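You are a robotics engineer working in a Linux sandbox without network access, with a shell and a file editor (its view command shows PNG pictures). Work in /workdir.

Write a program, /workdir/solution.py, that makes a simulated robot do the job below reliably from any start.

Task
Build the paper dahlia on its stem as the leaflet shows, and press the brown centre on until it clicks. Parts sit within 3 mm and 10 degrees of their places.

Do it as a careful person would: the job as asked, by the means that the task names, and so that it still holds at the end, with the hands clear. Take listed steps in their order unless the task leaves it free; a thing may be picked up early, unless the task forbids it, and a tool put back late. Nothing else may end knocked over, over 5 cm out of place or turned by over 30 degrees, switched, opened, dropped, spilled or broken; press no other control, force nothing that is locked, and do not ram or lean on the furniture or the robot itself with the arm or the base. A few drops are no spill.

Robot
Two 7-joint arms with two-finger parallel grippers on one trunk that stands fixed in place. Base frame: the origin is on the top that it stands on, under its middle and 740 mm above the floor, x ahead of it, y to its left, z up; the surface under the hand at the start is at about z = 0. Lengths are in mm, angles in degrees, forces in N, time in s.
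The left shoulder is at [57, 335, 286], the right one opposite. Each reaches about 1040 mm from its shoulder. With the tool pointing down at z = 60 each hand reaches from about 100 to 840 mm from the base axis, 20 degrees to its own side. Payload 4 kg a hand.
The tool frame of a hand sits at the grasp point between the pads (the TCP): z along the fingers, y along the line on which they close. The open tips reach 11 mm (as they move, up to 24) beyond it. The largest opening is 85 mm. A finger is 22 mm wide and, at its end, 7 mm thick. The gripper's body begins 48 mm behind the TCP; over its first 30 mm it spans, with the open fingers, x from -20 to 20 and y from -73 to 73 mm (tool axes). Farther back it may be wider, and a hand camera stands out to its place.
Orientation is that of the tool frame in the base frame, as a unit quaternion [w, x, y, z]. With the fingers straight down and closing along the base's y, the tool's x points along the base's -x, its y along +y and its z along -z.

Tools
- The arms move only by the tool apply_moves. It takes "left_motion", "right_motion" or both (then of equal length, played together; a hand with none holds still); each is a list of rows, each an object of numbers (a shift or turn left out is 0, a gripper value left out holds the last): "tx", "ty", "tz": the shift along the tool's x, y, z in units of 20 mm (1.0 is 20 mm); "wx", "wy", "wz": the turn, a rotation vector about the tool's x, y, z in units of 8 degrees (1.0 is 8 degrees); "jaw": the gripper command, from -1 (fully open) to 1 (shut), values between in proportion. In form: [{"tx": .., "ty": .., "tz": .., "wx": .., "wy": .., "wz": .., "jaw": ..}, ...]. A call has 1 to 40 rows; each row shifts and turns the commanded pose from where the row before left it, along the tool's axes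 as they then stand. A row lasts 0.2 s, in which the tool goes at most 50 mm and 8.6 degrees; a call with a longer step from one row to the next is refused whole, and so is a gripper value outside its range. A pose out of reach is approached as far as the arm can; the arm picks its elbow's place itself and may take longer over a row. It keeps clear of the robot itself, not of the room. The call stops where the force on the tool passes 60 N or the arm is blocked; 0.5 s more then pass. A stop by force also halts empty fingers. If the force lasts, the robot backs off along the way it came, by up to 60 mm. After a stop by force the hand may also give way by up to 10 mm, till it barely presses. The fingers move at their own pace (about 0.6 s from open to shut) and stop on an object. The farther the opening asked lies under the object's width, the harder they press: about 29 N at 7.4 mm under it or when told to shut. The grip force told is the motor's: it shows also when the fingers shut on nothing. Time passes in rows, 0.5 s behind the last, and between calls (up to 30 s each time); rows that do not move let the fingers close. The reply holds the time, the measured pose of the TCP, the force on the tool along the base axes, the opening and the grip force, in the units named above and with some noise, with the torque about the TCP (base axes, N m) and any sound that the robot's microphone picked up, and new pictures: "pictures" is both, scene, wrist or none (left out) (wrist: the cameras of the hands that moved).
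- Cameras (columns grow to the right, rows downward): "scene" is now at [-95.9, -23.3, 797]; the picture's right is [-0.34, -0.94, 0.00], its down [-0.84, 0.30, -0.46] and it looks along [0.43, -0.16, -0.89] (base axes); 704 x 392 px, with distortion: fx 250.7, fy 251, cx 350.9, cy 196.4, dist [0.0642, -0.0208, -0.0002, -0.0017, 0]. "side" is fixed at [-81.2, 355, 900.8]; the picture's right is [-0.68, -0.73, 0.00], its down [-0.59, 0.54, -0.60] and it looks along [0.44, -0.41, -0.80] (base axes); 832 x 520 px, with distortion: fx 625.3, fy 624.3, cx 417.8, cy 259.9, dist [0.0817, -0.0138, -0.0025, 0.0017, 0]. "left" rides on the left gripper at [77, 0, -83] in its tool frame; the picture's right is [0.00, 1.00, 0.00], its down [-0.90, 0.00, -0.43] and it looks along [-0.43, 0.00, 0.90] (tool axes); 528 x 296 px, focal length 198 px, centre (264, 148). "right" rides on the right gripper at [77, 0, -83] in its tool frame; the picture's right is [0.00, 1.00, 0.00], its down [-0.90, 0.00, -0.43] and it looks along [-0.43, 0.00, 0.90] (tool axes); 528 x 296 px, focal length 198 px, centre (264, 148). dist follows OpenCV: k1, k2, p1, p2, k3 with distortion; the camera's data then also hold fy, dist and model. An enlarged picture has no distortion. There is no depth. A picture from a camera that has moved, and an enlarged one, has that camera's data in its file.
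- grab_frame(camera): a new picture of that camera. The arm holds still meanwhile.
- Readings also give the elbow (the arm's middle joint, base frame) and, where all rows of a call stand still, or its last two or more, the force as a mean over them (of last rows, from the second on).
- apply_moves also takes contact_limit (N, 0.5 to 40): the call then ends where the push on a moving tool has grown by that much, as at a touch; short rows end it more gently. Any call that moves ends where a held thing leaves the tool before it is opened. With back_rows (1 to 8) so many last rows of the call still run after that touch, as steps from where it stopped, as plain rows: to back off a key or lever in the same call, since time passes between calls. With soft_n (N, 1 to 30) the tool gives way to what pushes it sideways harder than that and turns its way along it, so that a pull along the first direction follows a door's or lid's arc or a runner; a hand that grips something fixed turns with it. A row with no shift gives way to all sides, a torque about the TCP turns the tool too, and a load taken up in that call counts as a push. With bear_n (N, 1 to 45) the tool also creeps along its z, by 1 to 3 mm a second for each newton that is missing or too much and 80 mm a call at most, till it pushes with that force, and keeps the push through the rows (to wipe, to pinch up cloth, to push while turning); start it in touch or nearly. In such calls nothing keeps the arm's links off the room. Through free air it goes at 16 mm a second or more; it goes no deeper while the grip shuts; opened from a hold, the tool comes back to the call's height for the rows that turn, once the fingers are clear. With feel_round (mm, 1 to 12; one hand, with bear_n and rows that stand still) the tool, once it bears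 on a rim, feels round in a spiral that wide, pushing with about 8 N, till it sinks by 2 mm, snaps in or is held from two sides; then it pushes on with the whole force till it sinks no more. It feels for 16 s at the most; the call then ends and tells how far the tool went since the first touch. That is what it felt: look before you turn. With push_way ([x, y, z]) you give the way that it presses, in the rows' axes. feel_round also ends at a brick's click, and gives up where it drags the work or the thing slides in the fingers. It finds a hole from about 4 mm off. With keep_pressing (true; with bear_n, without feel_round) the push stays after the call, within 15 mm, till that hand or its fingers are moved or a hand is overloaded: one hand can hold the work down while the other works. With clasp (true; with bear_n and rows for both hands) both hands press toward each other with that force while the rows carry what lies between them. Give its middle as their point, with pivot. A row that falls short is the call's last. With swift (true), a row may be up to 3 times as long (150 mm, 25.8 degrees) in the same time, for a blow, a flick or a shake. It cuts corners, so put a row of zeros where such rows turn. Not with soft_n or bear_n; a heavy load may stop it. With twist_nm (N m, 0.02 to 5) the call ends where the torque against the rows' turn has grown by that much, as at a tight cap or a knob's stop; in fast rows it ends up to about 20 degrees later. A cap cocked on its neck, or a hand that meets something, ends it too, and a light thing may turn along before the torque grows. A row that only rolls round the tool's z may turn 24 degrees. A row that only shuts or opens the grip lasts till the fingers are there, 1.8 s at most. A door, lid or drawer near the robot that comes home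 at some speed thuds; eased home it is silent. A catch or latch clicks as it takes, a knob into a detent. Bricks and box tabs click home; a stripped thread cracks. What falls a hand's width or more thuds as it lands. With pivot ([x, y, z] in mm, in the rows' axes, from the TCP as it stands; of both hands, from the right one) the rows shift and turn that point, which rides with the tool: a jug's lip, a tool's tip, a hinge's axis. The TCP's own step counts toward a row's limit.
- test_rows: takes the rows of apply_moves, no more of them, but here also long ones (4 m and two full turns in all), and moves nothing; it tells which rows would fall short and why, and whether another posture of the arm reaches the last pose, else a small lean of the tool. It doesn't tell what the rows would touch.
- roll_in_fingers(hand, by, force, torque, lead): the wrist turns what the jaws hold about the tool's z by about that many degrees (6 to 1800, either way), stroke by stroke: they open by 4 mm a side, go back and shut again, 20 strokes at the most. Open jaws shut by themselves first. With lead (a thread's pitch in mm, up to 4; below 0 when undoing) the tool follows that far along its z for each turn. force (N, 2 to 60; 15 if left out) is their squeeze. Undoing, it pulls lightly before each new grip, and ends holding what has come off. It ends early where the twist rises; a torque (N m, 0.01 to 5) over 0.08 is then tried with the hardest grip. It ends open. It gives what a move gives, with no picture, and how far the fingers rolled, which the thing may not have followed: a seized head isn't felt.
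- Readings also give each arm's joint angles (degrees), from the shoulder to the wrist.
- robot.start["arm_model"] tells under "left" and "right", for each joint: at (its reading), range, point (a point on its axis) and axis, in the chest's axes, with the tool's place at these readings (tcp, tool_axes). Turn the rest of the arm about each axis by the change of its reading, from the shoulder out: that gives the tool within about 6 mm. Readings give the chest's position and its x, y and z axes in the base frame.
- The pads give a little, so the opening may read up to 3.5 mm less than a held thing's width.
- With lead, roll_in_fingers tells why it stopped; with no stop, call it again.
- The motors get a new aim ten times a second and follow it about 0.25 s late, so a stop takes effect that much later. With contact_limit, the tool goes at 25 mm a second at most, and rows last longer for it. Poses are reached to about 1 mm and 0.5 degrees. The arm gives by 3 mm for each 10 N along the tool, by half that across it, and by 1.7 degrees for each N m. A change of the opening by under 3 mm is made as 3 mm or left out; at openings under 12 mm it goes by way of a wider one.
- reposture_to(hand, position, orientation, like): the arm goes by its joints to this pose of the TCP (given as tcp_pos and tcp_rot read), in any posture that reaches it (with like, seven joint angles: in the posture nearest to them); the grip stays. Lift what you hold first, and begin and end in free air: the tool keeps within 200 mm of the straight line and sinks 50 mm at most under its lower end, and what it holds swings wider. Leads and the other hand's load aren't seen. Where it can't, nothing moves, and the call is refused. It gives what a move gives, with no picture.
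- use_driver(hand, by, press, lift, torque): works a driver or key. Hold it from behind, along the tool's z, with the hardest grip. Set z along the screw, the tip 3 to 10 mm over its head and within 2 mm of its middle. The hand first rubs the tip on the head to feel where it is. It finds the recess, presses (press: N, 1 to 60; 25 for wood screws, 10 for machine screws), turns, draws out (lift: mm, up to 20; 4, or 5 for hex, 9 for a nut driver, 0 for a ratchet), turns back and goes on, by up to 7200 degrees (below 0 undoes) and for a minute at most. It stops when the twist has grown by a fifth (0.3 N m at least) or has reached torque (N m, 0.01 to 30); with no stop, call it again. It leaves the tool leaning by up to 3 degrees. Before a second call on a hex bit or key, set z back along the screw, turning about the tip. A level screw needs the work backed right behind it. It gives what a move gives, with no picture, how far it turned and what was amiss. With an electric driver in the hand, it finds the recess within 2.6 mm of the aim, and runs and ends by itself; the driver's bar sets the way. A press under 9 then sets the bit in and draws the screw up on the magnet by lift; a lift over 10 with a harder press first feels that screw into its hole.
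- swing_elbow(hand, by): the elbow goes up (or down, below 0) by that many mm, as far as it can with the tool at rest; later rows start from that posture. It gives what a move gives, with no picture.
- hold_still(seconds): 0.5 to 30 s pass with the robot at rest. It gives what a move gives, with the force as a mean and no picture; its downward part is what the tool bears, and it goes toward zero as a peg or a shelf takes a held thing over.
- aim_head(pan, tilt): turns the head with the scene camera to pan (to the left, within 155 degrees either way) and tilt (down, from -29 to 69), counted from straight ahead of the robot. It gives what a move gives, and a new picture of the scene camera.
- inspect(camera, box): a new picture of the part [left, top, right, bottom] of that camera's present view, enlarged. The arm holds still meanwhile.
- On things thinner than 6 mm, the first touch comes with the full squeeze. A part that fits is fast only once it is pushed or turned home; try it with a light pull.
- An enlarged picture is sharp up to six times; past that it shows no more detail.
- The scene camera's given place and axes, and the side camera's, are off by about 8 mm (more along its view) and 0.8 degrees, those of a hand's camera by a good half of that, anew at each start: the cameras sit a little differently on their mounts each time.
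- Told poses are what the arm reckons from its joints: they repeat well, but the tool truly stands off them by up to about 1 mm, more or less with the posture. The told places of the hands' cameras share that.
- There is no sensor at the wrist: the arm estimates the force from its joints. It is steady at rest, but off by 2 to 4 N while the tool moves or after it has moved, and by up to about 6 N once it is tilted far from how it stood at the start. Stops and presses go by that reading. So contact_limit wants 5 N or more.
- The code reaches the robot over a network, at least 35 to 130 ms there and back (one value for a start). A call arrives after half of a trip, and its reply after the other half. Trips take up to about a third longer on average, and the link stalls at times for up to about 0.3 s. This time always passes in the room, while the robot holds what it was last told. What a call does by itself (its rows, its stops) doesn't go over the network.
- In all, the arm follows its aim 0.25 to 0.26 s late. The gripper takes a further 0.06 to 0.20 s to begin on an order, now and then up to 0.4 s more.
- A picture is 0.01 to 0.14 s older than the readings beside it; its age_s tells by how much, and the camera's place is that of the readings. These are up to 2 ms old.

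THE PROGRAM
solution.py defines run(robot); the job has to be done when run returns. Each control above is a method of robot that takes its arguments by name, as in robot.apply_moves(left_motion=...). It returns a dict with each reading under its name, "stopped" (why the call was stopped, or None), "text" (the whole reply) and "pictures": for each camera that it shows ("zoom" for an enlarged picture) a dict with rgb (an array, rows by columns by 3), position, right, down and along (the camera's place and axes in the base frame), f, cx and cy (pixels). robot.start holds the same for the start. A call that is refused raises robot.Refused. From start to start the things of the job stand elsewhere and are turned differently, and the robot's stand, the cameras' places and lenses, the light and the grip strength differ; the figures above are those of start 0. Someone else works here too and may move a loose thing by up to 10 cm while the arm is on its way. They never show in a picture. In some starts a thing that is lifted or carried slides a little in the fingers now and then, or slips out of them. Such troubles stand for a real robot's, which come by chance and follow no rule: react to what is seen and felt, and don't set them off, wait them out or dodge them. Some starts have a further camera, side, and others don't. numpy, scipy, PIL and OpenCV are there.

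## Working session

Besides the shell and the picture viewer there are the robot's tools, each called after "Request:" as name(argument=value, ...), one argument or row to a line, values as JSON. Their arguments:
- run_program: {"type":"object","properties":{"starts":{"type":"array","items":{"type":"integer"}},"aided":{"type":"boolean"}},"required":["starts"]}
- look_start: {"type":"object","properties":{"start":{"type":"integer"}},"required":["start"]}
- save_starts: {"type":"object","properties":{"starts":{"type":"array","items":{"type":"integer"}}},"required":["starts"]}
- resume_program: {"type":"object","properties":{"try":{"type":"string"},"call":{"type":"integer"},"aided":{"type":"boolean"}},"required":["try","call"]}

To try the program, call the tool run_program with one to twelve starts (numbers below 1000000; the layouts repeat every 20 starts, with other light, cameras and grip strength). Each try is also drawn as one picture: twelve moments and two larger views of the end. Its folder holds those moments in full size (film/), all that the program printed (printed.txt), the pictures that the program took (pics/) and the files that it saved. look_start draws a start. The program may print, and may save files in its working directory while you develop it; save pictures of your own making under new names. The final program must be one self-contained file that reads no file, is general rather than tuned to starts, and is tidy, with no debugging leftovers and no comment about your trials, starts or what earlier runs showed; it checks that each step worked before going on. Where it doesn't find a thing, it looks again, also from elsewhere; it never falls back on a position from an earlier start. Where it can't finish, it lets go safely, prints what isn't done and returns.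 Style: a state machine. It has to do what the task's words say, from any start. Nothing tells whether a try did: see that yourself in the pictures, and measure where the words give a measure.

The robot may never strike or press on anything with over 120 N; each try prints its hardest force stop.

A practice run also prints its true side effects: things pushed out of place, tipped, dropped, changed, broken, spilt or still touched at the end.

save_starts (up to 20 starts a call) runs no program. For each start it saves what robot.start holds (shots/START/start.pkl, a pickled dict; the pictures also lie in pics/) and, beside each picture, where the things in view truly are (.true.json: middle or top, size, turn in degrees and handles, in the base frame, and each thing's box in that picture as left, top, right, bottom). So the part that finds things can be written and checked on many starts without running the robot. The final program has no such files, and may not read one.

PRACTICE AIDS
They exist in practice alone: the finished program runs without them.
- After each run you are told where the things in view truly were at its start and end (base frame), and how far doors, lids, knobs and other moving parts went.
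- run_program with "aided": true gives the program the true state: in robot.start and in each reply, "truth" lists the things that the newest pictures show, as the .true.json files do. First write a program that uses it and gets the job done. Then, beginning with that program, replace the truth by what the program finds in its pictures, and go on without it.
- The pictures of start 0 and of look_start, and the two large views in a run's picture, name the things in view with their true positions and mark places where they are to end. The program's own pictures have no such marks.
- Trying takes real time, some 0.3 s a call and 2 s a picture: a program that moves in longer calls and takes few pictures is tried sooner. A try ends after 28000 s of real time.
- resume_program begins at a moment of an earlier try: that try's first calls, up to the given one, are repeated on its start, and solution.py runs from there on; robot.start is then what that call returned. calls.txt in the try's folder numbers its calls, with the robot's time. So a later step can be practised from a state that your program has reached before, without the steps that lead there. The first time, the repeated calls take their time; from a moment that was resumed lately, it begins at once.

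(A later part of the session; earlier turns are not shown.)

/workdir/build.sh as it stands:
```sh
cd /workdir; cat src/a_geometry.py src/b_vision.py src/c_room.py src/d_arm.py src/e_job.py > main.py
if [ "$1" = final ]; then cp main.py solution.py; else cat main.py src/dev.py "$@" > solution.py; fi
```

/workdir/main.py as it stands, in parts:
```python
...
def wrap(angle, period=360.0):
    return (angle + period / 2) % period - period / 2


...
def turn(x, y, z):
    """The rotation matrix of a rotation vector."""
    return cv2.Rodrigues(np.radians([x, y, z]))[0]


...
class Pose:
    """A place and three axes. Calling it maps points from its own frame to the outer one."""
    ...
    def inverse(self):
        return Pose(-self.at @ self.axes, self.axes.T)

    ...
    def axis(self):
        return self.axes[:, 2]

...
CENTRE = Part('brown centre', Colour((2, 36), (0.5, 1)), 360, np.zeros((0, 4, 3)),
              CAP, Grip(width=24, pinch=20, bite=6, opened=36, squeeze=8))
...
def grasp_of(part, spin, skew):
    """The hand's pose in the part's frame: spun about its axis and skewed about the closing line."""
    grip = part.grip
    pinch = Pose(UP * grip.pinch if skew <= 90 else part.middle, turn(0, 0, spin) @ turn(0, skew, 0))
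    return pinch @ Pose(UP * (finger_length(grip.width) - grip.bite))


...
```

```bash
cd /workdir && cat src/e_job.py
```

```text
# ---------------------------------------------------------------------------------------------
# The job
# ---------------------------------------------------------------------------------------------

class State(Enum):
    SURVEY = auto()
    CALIBRATE = auto()
    FIND = auto()
    EXAMINE = auto()
    GRASP = auto()
    LIFT = auto()
    SET_DOWN = auto()
    ALIGN = auto()
    THREAD = auto()
    SEAT = auto()
    VERIFY = auto()
    REGRIP = auto()
    TAKE_OFF = auto()
    PRESS = auto()
    RECOVER = auto()
    DONE = auto()
    GIVEN_UP = auto()


MOST_SETBACKS = 16
MOST_TAKE_OFFS = 6
GOOD_SHARE, SURE_SHARE = 0.62, 0.8
MOST_SKEW = 14.0
MOST_LEAN = 58.0
MOST_MISTURN, MOST_DRIFT = 4.0, 7.5
WORKING_WINDING = 100.0
BACK_OFF = 45.0
HUB_SKEWS = range(-20, 21, 4)
OUTSIDE_SKEWS = (*HUB_SKEWS, *range(-45, -20, 5), *range(25, 90, 5), *range(90, 181, 15))
RESTING_COSTS = {0: 0, 10: 4, 20: 10, 28: 20, 90: 100, 70: 110, 105: 110, 122: 120}
PRESSES = (25, 32, 40)
CALIBRATION_SHOTS = ((85, (0, 0, 40)), (45, (50, 0, 60)), (85, (0, 60, 60)), (85, (0, -60, 60)),
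                     (130, (0, 0, 40)), (175, (50, 0, 100)), (225, (0, 0, 40)))
SEARCH_SHOTS = ((260, 420, 150), (300, 150, 240), (380, 170, 120), (200, 60, 60))


def grasp_of(part, spin, skew):
    """The hand's pose in the part's frame: spun about its axis and skewed about the closing line."""
    grip = part.grip
    pinch = Pose(UP * grip.pinch if skew <= 90 else part.middle, turn(0, 0, spin) @ turn(0, skew, 0))
    return pinch @ Pose(UP * (finger_length(grip.width) - grip.bite))


def way_down(hand, direction):
    """From travel height to the hand's pose, the last stretch against this direction."""
    before = hand.shifted(BACK_OFF * direction)
    return before.raised_to(max(TRAVEL_HEIGHT, before.at[2])), before, hand


class Builder:
    """The state machine. Each state is a method that returns the next state.

    found is the pose in which the present part was last seen lying, held its pose in the hand.
    """

    def __init__(self, robot):
        self.robot = robot
        self.arms = [Arm(robot, 'left'), Arm(robot, 'right')]
        self.room = None
        self.calibrated = False
        self.scene_shift = np.zeros(3)
        self.todo = list(LEAFLET_ORDER)
        self.setbacks = 0
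        self.misses = 0
        self.take_offs = 0
        self.leads = iter(())
        self.found = None
        self.held = None

    @property
    def part(self):
        return self.todo[0]

    def run(self):
        state = State.SURVEY
        while state not in (State.DONE, State.GIVEN_UP):
            try:
                state = getattr(self, state.name.lower())()
            except (Setback, self.robot.Refused) as setback:
                print(f'{self.part.name}, {state.name.lower()}: {setback}')
                self.setbacks += 1
                state = State.RECOVER
            if self.setbacks > MOST_SETBACKS:
                state = State.GIVEN_UP
        self.withdraw()
        if state is State.DONE:
            print('The dahlia is built and its centre has clicked on.')
        else:
            print('Not done: ' + ', '.join(part.name for part in self.todo))

    # States ------------------------------------------------------------------------------------

    def survey(self):
        self.room = Room(self.look_from_head())
        return State.CALIBRATE

    def calibrate(self):
        """Each hand looks at the stem from several sides, to learn its place and its camera's mount."""
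        rough, places = self.room.stand, []
        for arm in self.arms:
            self.use(arm)
            arm.mount = np.zeros(6)
            arm.travel(arm.wound(rough(UP * (PIN_TOP + 150)), 85))
            views = [arm.look(rough(UP * 95), 110)]
            rough = scan_edges(views[0], stand_edges, rough, 36, 2)
            for winding, shift in CALIBRATION_SHOTS:
                arm.go(arm.wound(rough(UP * PIN_TOP), winding) @ Pose(shift))
                views.append(arm.look(rough(UP * (PIN_TOP - 25)), 35))
            arm.mount, rough, share = calibrate(views, rough)
            if share < 0.45:
                raise Setback('the views of the stem do not agree')
            places.append(rough.at)
        if norm(places[0] - places[1]) > 6:
            raise Setback('the hands do not agree on the place of the stem')
        middle = np.mean(places, 0)
        for arm, place in zip(self.arms, places):
            arm.bias = place - middle
        self.scene_shift = middle - self.room.stand.at
        self.room.move_stand_to(middle)
        self.calibrated = True
        return State.FIND

    def find(self):
        top = TopView(self.look_from_head(self.fixtures()))
        others = {part: top.sightings(part) for part in self.todo[1:]}
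        self.room.loose = {part: places[0] for part, places in others.items() if places}
        self.leads = self.search(top)
        return State.EXAMINE

    def examine(self):
        """Measures the part from two sides at the next place where it may be."""
        lead = next(self.leads, None)
        if lead is None:
            raise Setback('it is nowhere in sight')
        hands = self.choose(self.viewpoints(lead))
        if not hands:
            return State.EXAMINE
        hidden = self.fixtures() if lead[2] < COLLAR_TOP else self.lookalikes()
        self.arm.set_opening(WIDE_OPEN)
        views = []
        for hand in hands:
            self.arm.travel(hand)
            views.append(self.arm.look(lead, self.part.radius + 25, hidden))
        self.found, share = locate(self.part, views, lead)
        if share < GOOD_SHARE:
            return State.EXAMINE
        return State.VERIFY if self.on_stem(self.found) else State.GRASP

    def grasp(self):
        """Hovers over the part, sees it once more, and feels its way down onto it."""
        way = self.choose(self.grasp_options())
        if not way:
            raise Setback('no hand can get at it')
        arm, part, grasp = self.arm, self.part, self.found.inverse() @ way[-1]
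        arm.set_opening(part.grip.opened)
        arm.go(*way[:-1])

        view = arm.look(self.found(part.middle), part.radius + 12)
        guesses = [self.found.shifted([x, y, 0]) for x, y in product((-3, 0, 3), repeat=2)]
        pose, share = match(part, [view], guesses)
        if share < GOOD_SHARE:
            raise Setback('it has moved')

        hand = self.spun_like(pose, self.found) @ grasp
        arm.settle(hand.shifted(BACK_OFF * hand.axis))
        if arm.feel(hand.shifted(8 * hand.axis).at - arm.pose.at) > 3:
            raise Setback('something is in the way of the fingers')
        self.close_on(pose, hand)
        return State.LIFT

    def lift(self):
        arm = self.arm
        way = [arm.pose.shifted(UP * 55)]
        outward = (self.found.at - self.room.stand.at) * [1, 1, 0]
        overhang = self.room.flower_radius() + self.part.radius + 12 - norm(outward)
        if overhang > 0 and self.found.at[2] < COLLAR_TOP:
            way = [arm.pose.shifted(UP * 20), arm.pose.shifted(UP * 30 + overhang * unit(outward))]
        arm.go(*way, step=12)
        arm.go(arm.pose.raised_to(max(TRAVEL_HEIGHT, arm.pose.at[2])), step=30)
        self.measure_held()
        return State.SET_DOWN if self.held.tilt > MOST_SKEW else State.ALIGN

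    def set_down(self):
        """Puts a badly held part on a free spot of the mat, from where it can be taken straight."""
        self.setbacks += 1
        way = self.choose(self.set_down_options())
        if not way:
            raise Setback('there is no place to put it down')
        self.arm.go(*way[:-1], step=25)
        self.arm.feel(way[-1].at - UP - self.arm.pose.at, limit=5)
        self.room.loose[self.part] = (self.arm.pose @ self.held).at
        self.let_go()
        return State.FIND

    def align(self):
        """Brings the hole over the pin's tip, with the petals pointing as the leaflet shows."""
        arm = self.arm
        dodge = turn(0, 0, 120 * self.misses) @ [1.5 * (self.misses > 1), 0, 0]
        over = self.room.stand(UP * (PIN_TOP + 10)) + arm.bias + dodge
        hand = self.hand_for(over, arm.wound(over, WORKING_WINDING))
        arm.travel(hand.raised_to(max(TRAVEL_HEIGHT, hand.at[2] + 20)), step=30)
        for _ in range(6):
            arm.settle(self.hand_for(over, arm.pose))
            pose = self.measure_held()
            if self.held.tilt > MOST_SKEW + 6:
                return State.SET_DOWN
            if norm((pose.at - over)[:2]) < 0.7 and pose.tilt < 2 and abs(self.misturn(pose)) < 2:
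                return State.THREAD
        raise Setback('it does not come to rest over the pin')

    def thread(self):
        arm, seat = self.arm, self.room.seat(self.part)
        left = arm.feel(UP * (seat.at[2] + 4 - (arm.pose @ self.held).at[2]), limit=8)
        self.check_held()
        if left > 4:
            self.misses += 1
            raise Setback('it does not slide down the pin')
        return State.SEAT

    def seat(self):
        """Turns the part true just above its seat, lowers it and lets go."""
        arm, seat = self.arm, self.room.seat(self.part)
        for _ in range(3):
            self.found = self.measure_held()
            if abs(self.misturn(self.found)) < 1.5:
                break
            arm.go(arm.pose.turned(-UP * self.misturn(self.found), self.found.at), step=2)
        arm.feel(UP * (seat.at[2] - 0.5 - self.found.at[2]))
        self.let_go()
        return State.VERIFY

    def verify(self):
        """Sees from above that the part sits at its height and points the right way."""
        arm, part, seat = self.arm, self.part, self.room.seat(self.part)
        arm.travel(arm.wound(seat.at + UP * 150, WORKING_WINDING))
        arm.set_opening(WIDE_OPEN)
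        view = arm.look(seat(part.middle), part.radius + 15)
        guesses = [seat.shifted(arm.bias).spun(spin) for spin in np.arange(0, part.period, 6)]
        self.found, share = match(part, [view], [self.found, *guesses])
        if share < GOOD_SHARE or not self.on_stem(self.found):
            raise Setback('it is not on the stem')
        too_high = self.found.at[2] > seat.at[2] + (2.5 if part.is_ring else 5)
        if too_high or abs(self.misturn(self.found)) > MOST_MISTURN:
            return State.REGRIP
        if self.take_offs < MOST_TAKE_OFFS and not self.heard_click() and self.drifted_rings():
            return State.TAKE_OFF
        if part is CENTRE and not self.heard_click():
            return State.PRESS
        self.room.built.append(self.todo.pop(0))
        self.setbacks = self.misses = 0
        return State.FIND if self.todo else State.DONE

    def regrip(self):
        """Takes hold again of a part that sits too high on the stem or is turned wrongly."""
        self.setbacks += 1
        self.grip_on_stem()
        return State.THREAD

    def take_off(self):
        """Puts the topmost part back on the mat, to get at a ring under it."""
        self.take_offs += 1
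        self.grip_on_stem()
        self.arm.go(self.arm.pose.raised_to(TRAVEL_HEIGHT), step=4)
        self.measure_held()
        self.set_down()
        self.todo.insert(0, self.room.built.pop())
        self.found = self.room.seat(self.part)
        return State.VERIFY

    def press(self):
        """Presses on the top of the centre with the shut fingertips until it clicks."""
        arm = self.arm
        arm.set_opening(0)
        arm.settle(Pose(self.found(UP * (CENTRE.height + finger_length(0) + 8)), arm.pose.axes))
        arm.feel(-11 * UP)
        for force in PRESSES:
            if not self.heard_click():
                arm.play([{'tz': 0.0}] * 6, bear_n=force)
        arm.go(arm.pose.shifted(UP * BACK_OFF), step=10)
        if not self.heard_click():
            raise Setback('it has not clicked')
        return State.VERIFY

    def recover(self):
        """Gets the hand clear and picks the job up where it stands."""
        arm = self.arm
        if self.held is not None and arm.holds(self.part):
            arm.go(arm.pose.raised_to(max(TRAVEL_HEIGHT, arm.pose.at[2])), step=8)
            return State.ALIGN if self.setbacks % 4 else State.SET_DOWN
        if self.held is not None:
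            self.let_go()
        elif arm.pose.at[2] < TRAVEL_HEIGHT - 10:
            arm.go(arm.pose.shifted(BACK_OFF * arm.pose.axis), step=10)
        return State.FIND if self.calibrated else State.SURVEY

    def withdraw(self):
        """Gets clear, puts down what is still held, and parks both arms."""
        steps = [self.recover] if self.todo else []
        if self.held is not None and self.arm.holds(self.part):
            steps.append(self.set_down)
        for step in steps + [arm.park for arm in self.arms]:
            try:
                step()
            except (Setback, self.robot.Refused) as setback:
                print(f'While withdrawing: {setback}')

    # Looking -----------------------------------------------------------------------------------

    def look_from_head(self, hidden=()):
        for arm in self.arms:
            arm.park()
        pan = (0, 12, -12)[self.setbacks % 3]
        whole = View(self.robot.aim_head(pan=pan, tilt=60)['pictures']['scene'])
        middle, half = whole.project(np.array([330, 0, 0])), whole.focal * [0.85, 0.45]
        box = np.clip([middle - half, middle + half], 0, whole.size).round().astype(int)
        picture = self.robot.inspect(camera='scene', box=box.ravel().tolist())['pictures']['zoom']
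        return View(picture, np.append(self.scene_shift @ whole.camera.axes, np.zeros(3)), hidden)

    def fixtures(self):
        """The bodies that no loose part on the table can be seen through."""
        return [self.room.leaflet_body(), *self.room.flower_bodies()]

    def lookalikes(self):
        """The bodies that share a colour with the part."""
        leaves = [self.room.stand(LEAVES)] if self.part is CALYX else []
        return [self.room.leaflet_body(), *leaves]

    def search(self, top):
        """Yields places to examine: those seen from the head, the flower, those seen from the hands."""
        yield from top.sightings(self.part)[:3]
        yield self.room.seat(self.part)(UP * 20)
        for arm, (x, y, winding) in product(self.arms, SEARCH_SHOTS):
            self.use(arm).travel(arm.wound((x, y * arm.sign, 320), winding))
            arm.set_opening(WIDE_OPEN)
            yield from TopView(arm.look(hidden=self.fixtures())).sightings(self.part)[:2]

    def measure_held(self):
        """Sees how the part sits in the fingers, and returns its pose."""
        arm, part = self.arm, self.part
        self.check_held()
        view = arm.look((arm.pose @ self.held)(part.middle), part.radius + 15)
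        view.focal[0] *= 1 - part.grip.give
        self.check_held()

        def guesses(slides, skews, spins):
            pinch = self.held(UP * part.grip.pinch)
            return [arm.pose @ self.held.turned([0, skew, 0], pinch).shifted([slide, 0, 0]).spun(spin)
                    for slide, skew, spin in product(slides, skews, spins if part.is_ring else [0])]

        fit = match(part, [view], guesses([0], (0, -6, 6), (0, -7, 7)))
        if fit[1] < SURE_SHARE:
            wider = guesses((-4, 4), (0, -10, 10, -22, 22), np.arange(0, part.period, 10))
            fit = max(fit, match(part, [view], wider), key=lambda fit: fit[1])
        pose, share = fit
        if share < GOOD_SHARE:
            raise Setback('it is not in the fingers as it should be')
        self.held = arm.pose.inverse() @ pose
        return pose

    def drifted_rings(self):
        """The rings under the present part that have been turned out of true. The calyx is hidden."""
        view = self.arm.look(self.room.seat(LARGE).at, LARGEST.radius + 10)
        part, pose, drifted = self.part, self.found, []
        for ring in self.room.built[:0:-1]:
            view.hide(part, pose)
            seat, give = self.room.seat(ring).shifted(self.arm.bias), (1.5, 1.5, 2, 2, 2, 4)
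            true = match(ring, [view], [seat], give)
            best = match(ring, [view], [seat.spun(spin) for spin in np.arange(6, ring.period, 6)], give)
            part, (pose, share) = ring, best if best[1] > true[1] + 0.1 else true
            if share > GOOD_SHARE and abs(wrap(pose.yaw - seat.yaw, ring.period)) > MOST_DRIFT:
                drifted.append(ring)
        return drifted

    def on_stem(self, pose):
        x, y, z = self.room.stand.inverse()(pose.at)
        return np.hypot(x, y) < 5 and COLLAR_TOP - 5 < z < PIN_TOP and pose.tilt < 15

    def misturn(self, pose):
        return wrap(pose.yaw - self.room.stand.yaw, self.part.period)

    def spun_like(self, pose, other):
        """The same pose of the part, spun about its axis to be as near to the other as can be."""
        spin = (pose.inverse() @ other).yaw
        return pose.spun(spin - wrap(spin, self.part.period))

    def heard_click(self):
        return any(word in arm.sounds for arm in self.arms for word in ('click', 'snap'))

    # Handling ----------------------------------------------------------------------------------

    def use(self, arm):
        if arm is not self.arm:
            self.arm.park()
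            self.arm = arm
        return arm

    def grip_on_stem(self):
        arm, part = self.arm, self.part
        upright = Pose(self.found.at).spun(self.found.yaw)
        hand = self.spun_like(upright, arm.pose) @ grasp_of(part, 0, 0)
        arm.set_opening(part.grip.width + 5)
        arm.settle(hand.raised_to(self.room.stand.at[2] + PIN_TOP + BACK_OFF + 15))
        if arm.feel(hand.shifted(8 * UP).at - arm.pose.at) > 3:
            raise Setback('something is in the way of the fingers')
        self.close_on(self.found, hand)

    def close_on(self, pose, hand):
        """Feels the last few mm down to the hand's pose, and grips the part that lies at pose."""
        arm, grip = self.arm, self.part.grip
        arm.settle(hand.shifted(8 * hand.axis))
        if arm.feel(-8 * hand.axis, limit=5) > grip.bite:
            raise Setback('the fingers do not get deep enough')
        arm.close(grip)
        if not arm.holds(self.part):
            arm.set_opening(grip.width + 4)
            raise Setback('the fingers have not closed on it')
        self.held = arm.pose.inverse() @ pose

    def check_held(self):
        if not self.arm.holds(self.part):
            raise Setback('it has left the fingers')

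    def let_go(self):
        arm = self.arm
        arm.set_opening(self.part.grip.width + 4)
        self.held = None
        arm.go(arm.pose.shifted(BACK_OFF * arm.pose.axis), step=8)

    def hand_for(self, place, like):
        """The hand's pose, as near in turn to like as can be, that holds the part true at a place."""
        return self.spun_like(Pose(place, self.room.stand.axes), like @ self.held) @ self.held.inverse()

    # Planning: each option is a cost, an arm and a way of hand poses ---------------------------

    def viewpoints(self, lead):
        """Pairs of poses over a place, for a hand that can also get down there and sees past the flower."""
        above = [*lead[:2], max(TRAVEL_HEIGHT, lead[2] + 110)]
        for arm, winding in product(self.arms, range(50, 240, 20)):
            hands = [arm.wound(above, winding + more) for more in (0, 80)]
            cameras = np.array([hand(HAND_CAMERA.at) for hand in hands])
            outlook = min(norm((cameras - self.room.stand.at)[:, :2]).min(), 220)
            cramped = np.clip(25 - arm.slack(Pose(lead + UP * 20)), 0, 30)
            yield 0.1 * (cramped - outlook), arm, hands

    def grasp_options(self):
        """Straight grasps are best. The stamens are taken with two long ones on each pad."""
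        part, pose = self.part, self.found
        level_pinch = bearing(np.cross(UP, pose.axis) @ pose.axes) - 90 if pose.tilt > 3 else 0
        spins = np.arange(0, 360, part.period) if part is STAMENS else level_pinch + np.arange(0, 360, 15)
        floor = pose(part.points)[:, 2].min()
        fingers = np.vstack(finger_bodies(part.grip.width)[:2])
        for spin, skew in product(spins, OUTSIDE_SKEWS if part.grip.pinch > HUB_HEIGHT else HUB_SKEWS):
            hand = pose @ grasp_of(part, spin, skew)
            if hand(fingers)[:, 2].min() > floor - 2:
                for arm in self.arms:
                    yield abs(skew) + 10 * (abs(skew) > MOST_SKEW), arm, way_down(hand, hand.axis)

    def set_down_options(self):
        """Best so that the part comes to rest upright, else on its side, else however it hangs."""
        part, room, held = self.part, self.room, self.held
        skew = wrap(np.degrees(np.arctan2(-held.axis[0], held.axis[2])) - 90) + 90
        leans = {skew - np.copysign(tilt, skew): cost for tilt, cost in RESTING_COSTS.items()}
        leans = {0: 200, **{lean: cost for lean, cost in leans.items() if abs(lean) < MOST_LEAN}}
        for x, y in product(range(-300, 301, 50), range(-100, 101, 50)):
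            spot = room.mat((x, y, 0))
            gap = room.clearance(np.array([spot + UP * 20, spot + UP * 110]), part.radius)
            if gap < 15 or room.mat_margin(spot) < 30 or norm(spot - room.stand.at) < 150:
                continue
            cost = 0.02 * norm((spot - self.arm.pose.at)[:2]) + 0.1 * max(60 - gap, 0)
            cost += 0.3 * max(30 - max(arm.slack(Pose(spot + UP * 30)) for arm in self.arms), 0)
            for lean, spin in product(leans, range(0, 360, 20)):
                hand = Pose(axes=turn(0, 0, spin) @ turn(0, lean, 0))
                points = (hand @ held)(part.points)
                under = [*points[:, :2].mean(0), points[:, 2].min()]
                yield cost + leans[lean], self.arm, way_down(hand.shifted(spot - under), UP)

    def awkwardness(self, arm, way):
        """What it costs that a way runs close to things or to the limits of the arm."""
        slack, winding = min(arm.slack(hand) for hand in way), arm.winding(way[-1])
        if slack < 0 or not 40 < winding < 320 or way[-1].tilt > MOST_LEAN:
            return np.inf
        balls = np.array([hand(HAND_BALLS[:, :3]) for hand in way])
        centres = np.vstack([np.linspace(*ends, 5) for ends in zip(balls, balls[1:])])
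        gap = min(self.room.clearance(centres, HAND_BALLS[:, 3]).min(),
                  (centres[..., 2] - HAND_BALLS[:, 3]).min() - MAT_TOP)
        if gap < 4:
            return np.inf
        return (0.25 * max(30 - gap, 0) + 0.1 * max(25 - slack, 0) + 0.01 * abs(winding - 150)
                + 0.004 * norm(way[-1].at - arm.shoulder))

    def choose(self, options):
        """Takes the arm of the cheapest way that is clear and in reach, and returns that way."""
        queue = [(cost, index, False, arm, way) for index, (cost, arm, way) in enumerate(options)]
        heapq.heapify(queue)
        refused = []
        while queue and queue[0][0] < np.inf and len(refused) < 40:
            cost, index, rated, arm, way = heapq.heappop(queue)
            wrist = way[-1](WRIST)
            if not rated:
                heapq.heappush(queue, (cost + self.awkwardness(arm, way), index, True, arm, way))
            elif not any(arm is other and norm(wrist - place) < 12 for other, place in refused):
                if self.use(arm).reaches(*way, *way[-2::-1]):
                    return way
                refused.append((arm, wrist))
        return None


def run(robot):
    Builder(robot).run()
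```

```bash
cd /workdir && cat src/dev.py && cat > t_skew.py <<'E'
from main import *
for sk in (-40,-20,0,20,45,75,90,120,180):
    held = grasp_of(CENTRE,30,sk).inverse()
    skew = wrap(np.degrees(np.arctan2(-held.axis[0], held.axis[2])) - 90) + 90
    out=[]
    for tilt in (0,20,90):
        lean = skew - np.copysign(tilt, skew)
        hand = Pose(axes=turn(0,0,50)@turn(0,lean,0))
        out.append((round(lean), round((hand@held).tilt)))
    print(sk, round(skew), out)
E
python3 t_skew.py
```

```text
# ======== development only ========
import time as _time, pickle as _pickle
np.set_printoptions(precision=1, suppress=True, linewidth=200)
_T = {'truth': {}, 't': 0, 'n': 0, 'calls': 0, 'state': '', 'b': None}
_NAMES = {CENTRE.name: 'flower centre'}
class _Spy:
    def __init__(s, r): s._r = r; s.start = r.start; s.Refused = r.Refused
    def __getattr__(s, n):
        f = getattr(s._r, n)
        def g(**k):
            o = f(**k); _T['calls'] += 1
            for t in o.get('truth') or []: _T['truth'][t['name']] = t
            _T['t'] = o.get('time', _T['t'])
            if n == 'test_rows' and 'short' in o['text']: print('     test_rows:', o['text'][:230])
            if o.get('stopped') or o.get('heard') or 'short' in o['text'] and n != 'test_rows':
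                h = 'left' if 'left_motion' in k else 'right' if 'right_motion' in k else _T['b'].arm.side
                why = (o.get('stopped') or '').replace('the force on the tool changed by as much as was asked', 'touch').split(';')[0]
                print('     #%d t=%s %s stopped=%s heard=%s' % (_T['calls'], _T['t'], n, why[:150], o.get('heard')), o.get(h + '_tcp_pos'), o.get(h + '_ft_force'), 'w', o.get(h + '_width'), [l[:200] for l in o['text'].split('\n') if 'short' in l])
            return o
        return g
def _tr(part):
    t = _T['truth'].get(_NAMES.get(part.name, part.name))
    return '' if not t else ' TRUE c%s yaw %s tilt %s z%s' % (t['centre'], t['yaw'], t['tilt'], t['foot_top_z'])
def _ps(p): return 'at%s lean%s yaw %.1f' % (p.at, lean_to(p.axis)[:2], p.yaw)
_vinit = View.__init__
def _vi(self, picture, mount=np.zeros(6), hidden=()):
    _vinit(self, picture, mount, hidden); self.args = ({k: v for k, v in picture.items() if k != 'rgb'}, mount, hidden); self.rgb = np.asarray(picture['rgb'], np.uint8)
View.__init__ = _vi
def _save(views, part, pose, extra):
    ims = []
    for view in views:
        im = (255 * (view.image / 255) ** .65).astype(np.uint8)[:, :, ::-1].copy()
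        cv2.drawContours(im, cv2.findContours((view.usable < .5).astype(np.uint8), cv2.RETR_LIST, cv2.CHAIN_APPROX_NONE)[0], -1, (255, 0, 0), 1)
        for p in view.project(pose(part_edges(part)(view, pose)[0])): cv2.circle(im, tuple(int(x) for x in np.round(np.clip(p, -1e4, 1e4) * 4)), 3, (255, 255, 0), -1, shift=2)
        ims.append(im)
    _T['n'] += 1; name = 'd%03d_%s_%s' % (_T['n'], _T['state'], part.name.split()[0])
    cv2.imwrite(name + '.jpg', np.vstack(ims), [cv2.IMWRITE_JPEG_QUALITY, 90])
    _pickle.dump(dict(views=[(cv2.imencode('.png', v.rgb)[1], *v.args) for v in views], part=part.name, pose=(pose.at, pose.axes), hand=(_T['b'].arm.pose.at, _T['b'].arm.pose.axes),
                      truth=_T['truth'].get(_NAMES.get(part.name, part.name)), **extra), open(name + '.pkl', 'wb'))
_match = match
def match(part, views, guesses, *a):
    p, s = _match(part, views, guesses, *a); _save(views, part, p, dict(guess=(guesses[0].at, guesses[0].axes), share=s)); b = _T['b']
    print('   d%03d %.2f' % (_T['n'], s), _ps(p), '| rel ' + _ps(b.arm.pose.inverse() @ p) + ' w %s' % b.arm.opening if b.held is not None else '', _tr(part))
    return p, s
_cal = calibrate
def calibrate(views, rough):
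    m, s, sh = _cal(views, rough); print('   mount', np.round(m, 2).tolist(), 'stand', np.round(s.at, 2).tolist(), 'from', rough.at, 'share %.2f' % sh); return m, s, sh
_choose = Builder.choose
def _ch(self, options):
    t0 = _time.process_time(); way = _choose(self, options); arm = self.arm
    if way: print('   choose', arm.side, _ps(way[-1]), 'wind %.0f slack %.0f' % (arm.winding(way[-1]), arm.slack(way[-1])), 'skew %.0f' % (self.found.inverse() @ way[-1]).tilt if _T['state'] == 'grasp' else '', '%.1fs' % (_time.process_time() - t0))
    else: print('   choose: none')
    return way
Builder.choose = _ch
_feel = Arm.feel
def _fe(self, shift, limit=6):
    left = _feel(self, shift, limit); print('   feel', shift, 'left %.1f' % left, self.pose.at); return left
Arm.feel = _fe
def _wrap_state(name):
    f = getattr(Builder, name)
    def g(self):
        _T['state'] = name; _T['b'] = self; print('[%s] %s #%d t=%s %s' % (name, self.part.name, _T['calls'], _T['t'], self.arm.side)); r = f(self)
        if name == 'survey': print('   mat', _ps(self.room.mat), self.room.mat_reach, 'stand', self.room.stand.at, 'leaflet', _ps(self.room.leaflet), self.room.leaflet_reach)
        return r
    setattr(Builder, name, g)
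for _s in State:
    if hasattr(Builder, _s.name.lower()): _wrap_state(_s.name.lower())
def run(robot):
    Builder(_Spy(robot)).run()
-40 -40 [(-40, 0), (-20, 20), (50, 90)]
-20 -20 [(-20, 0), (0, 20), (70, 90)]
0 0 [(0, 0), (-20, 20), (-90, 90)]
20 20 [(20, 0), (0, 20), (-70, 90)]
45 45 [(45, 0), (25, 20), (-45, 90)]
75 75 [(75, 0), (55, 20), (-15, 90)]
90 90 [(90, 0), (70, 20), (0, 90)]
120 120 [(120, 0), (100, 20), (30, 90)]
180 180 [(180, 0), (160, 20), (90, 90)]
```

```bash
cd /workdir && sh build.sh && python3 -c "import solution"
```

```text
(no output)
```

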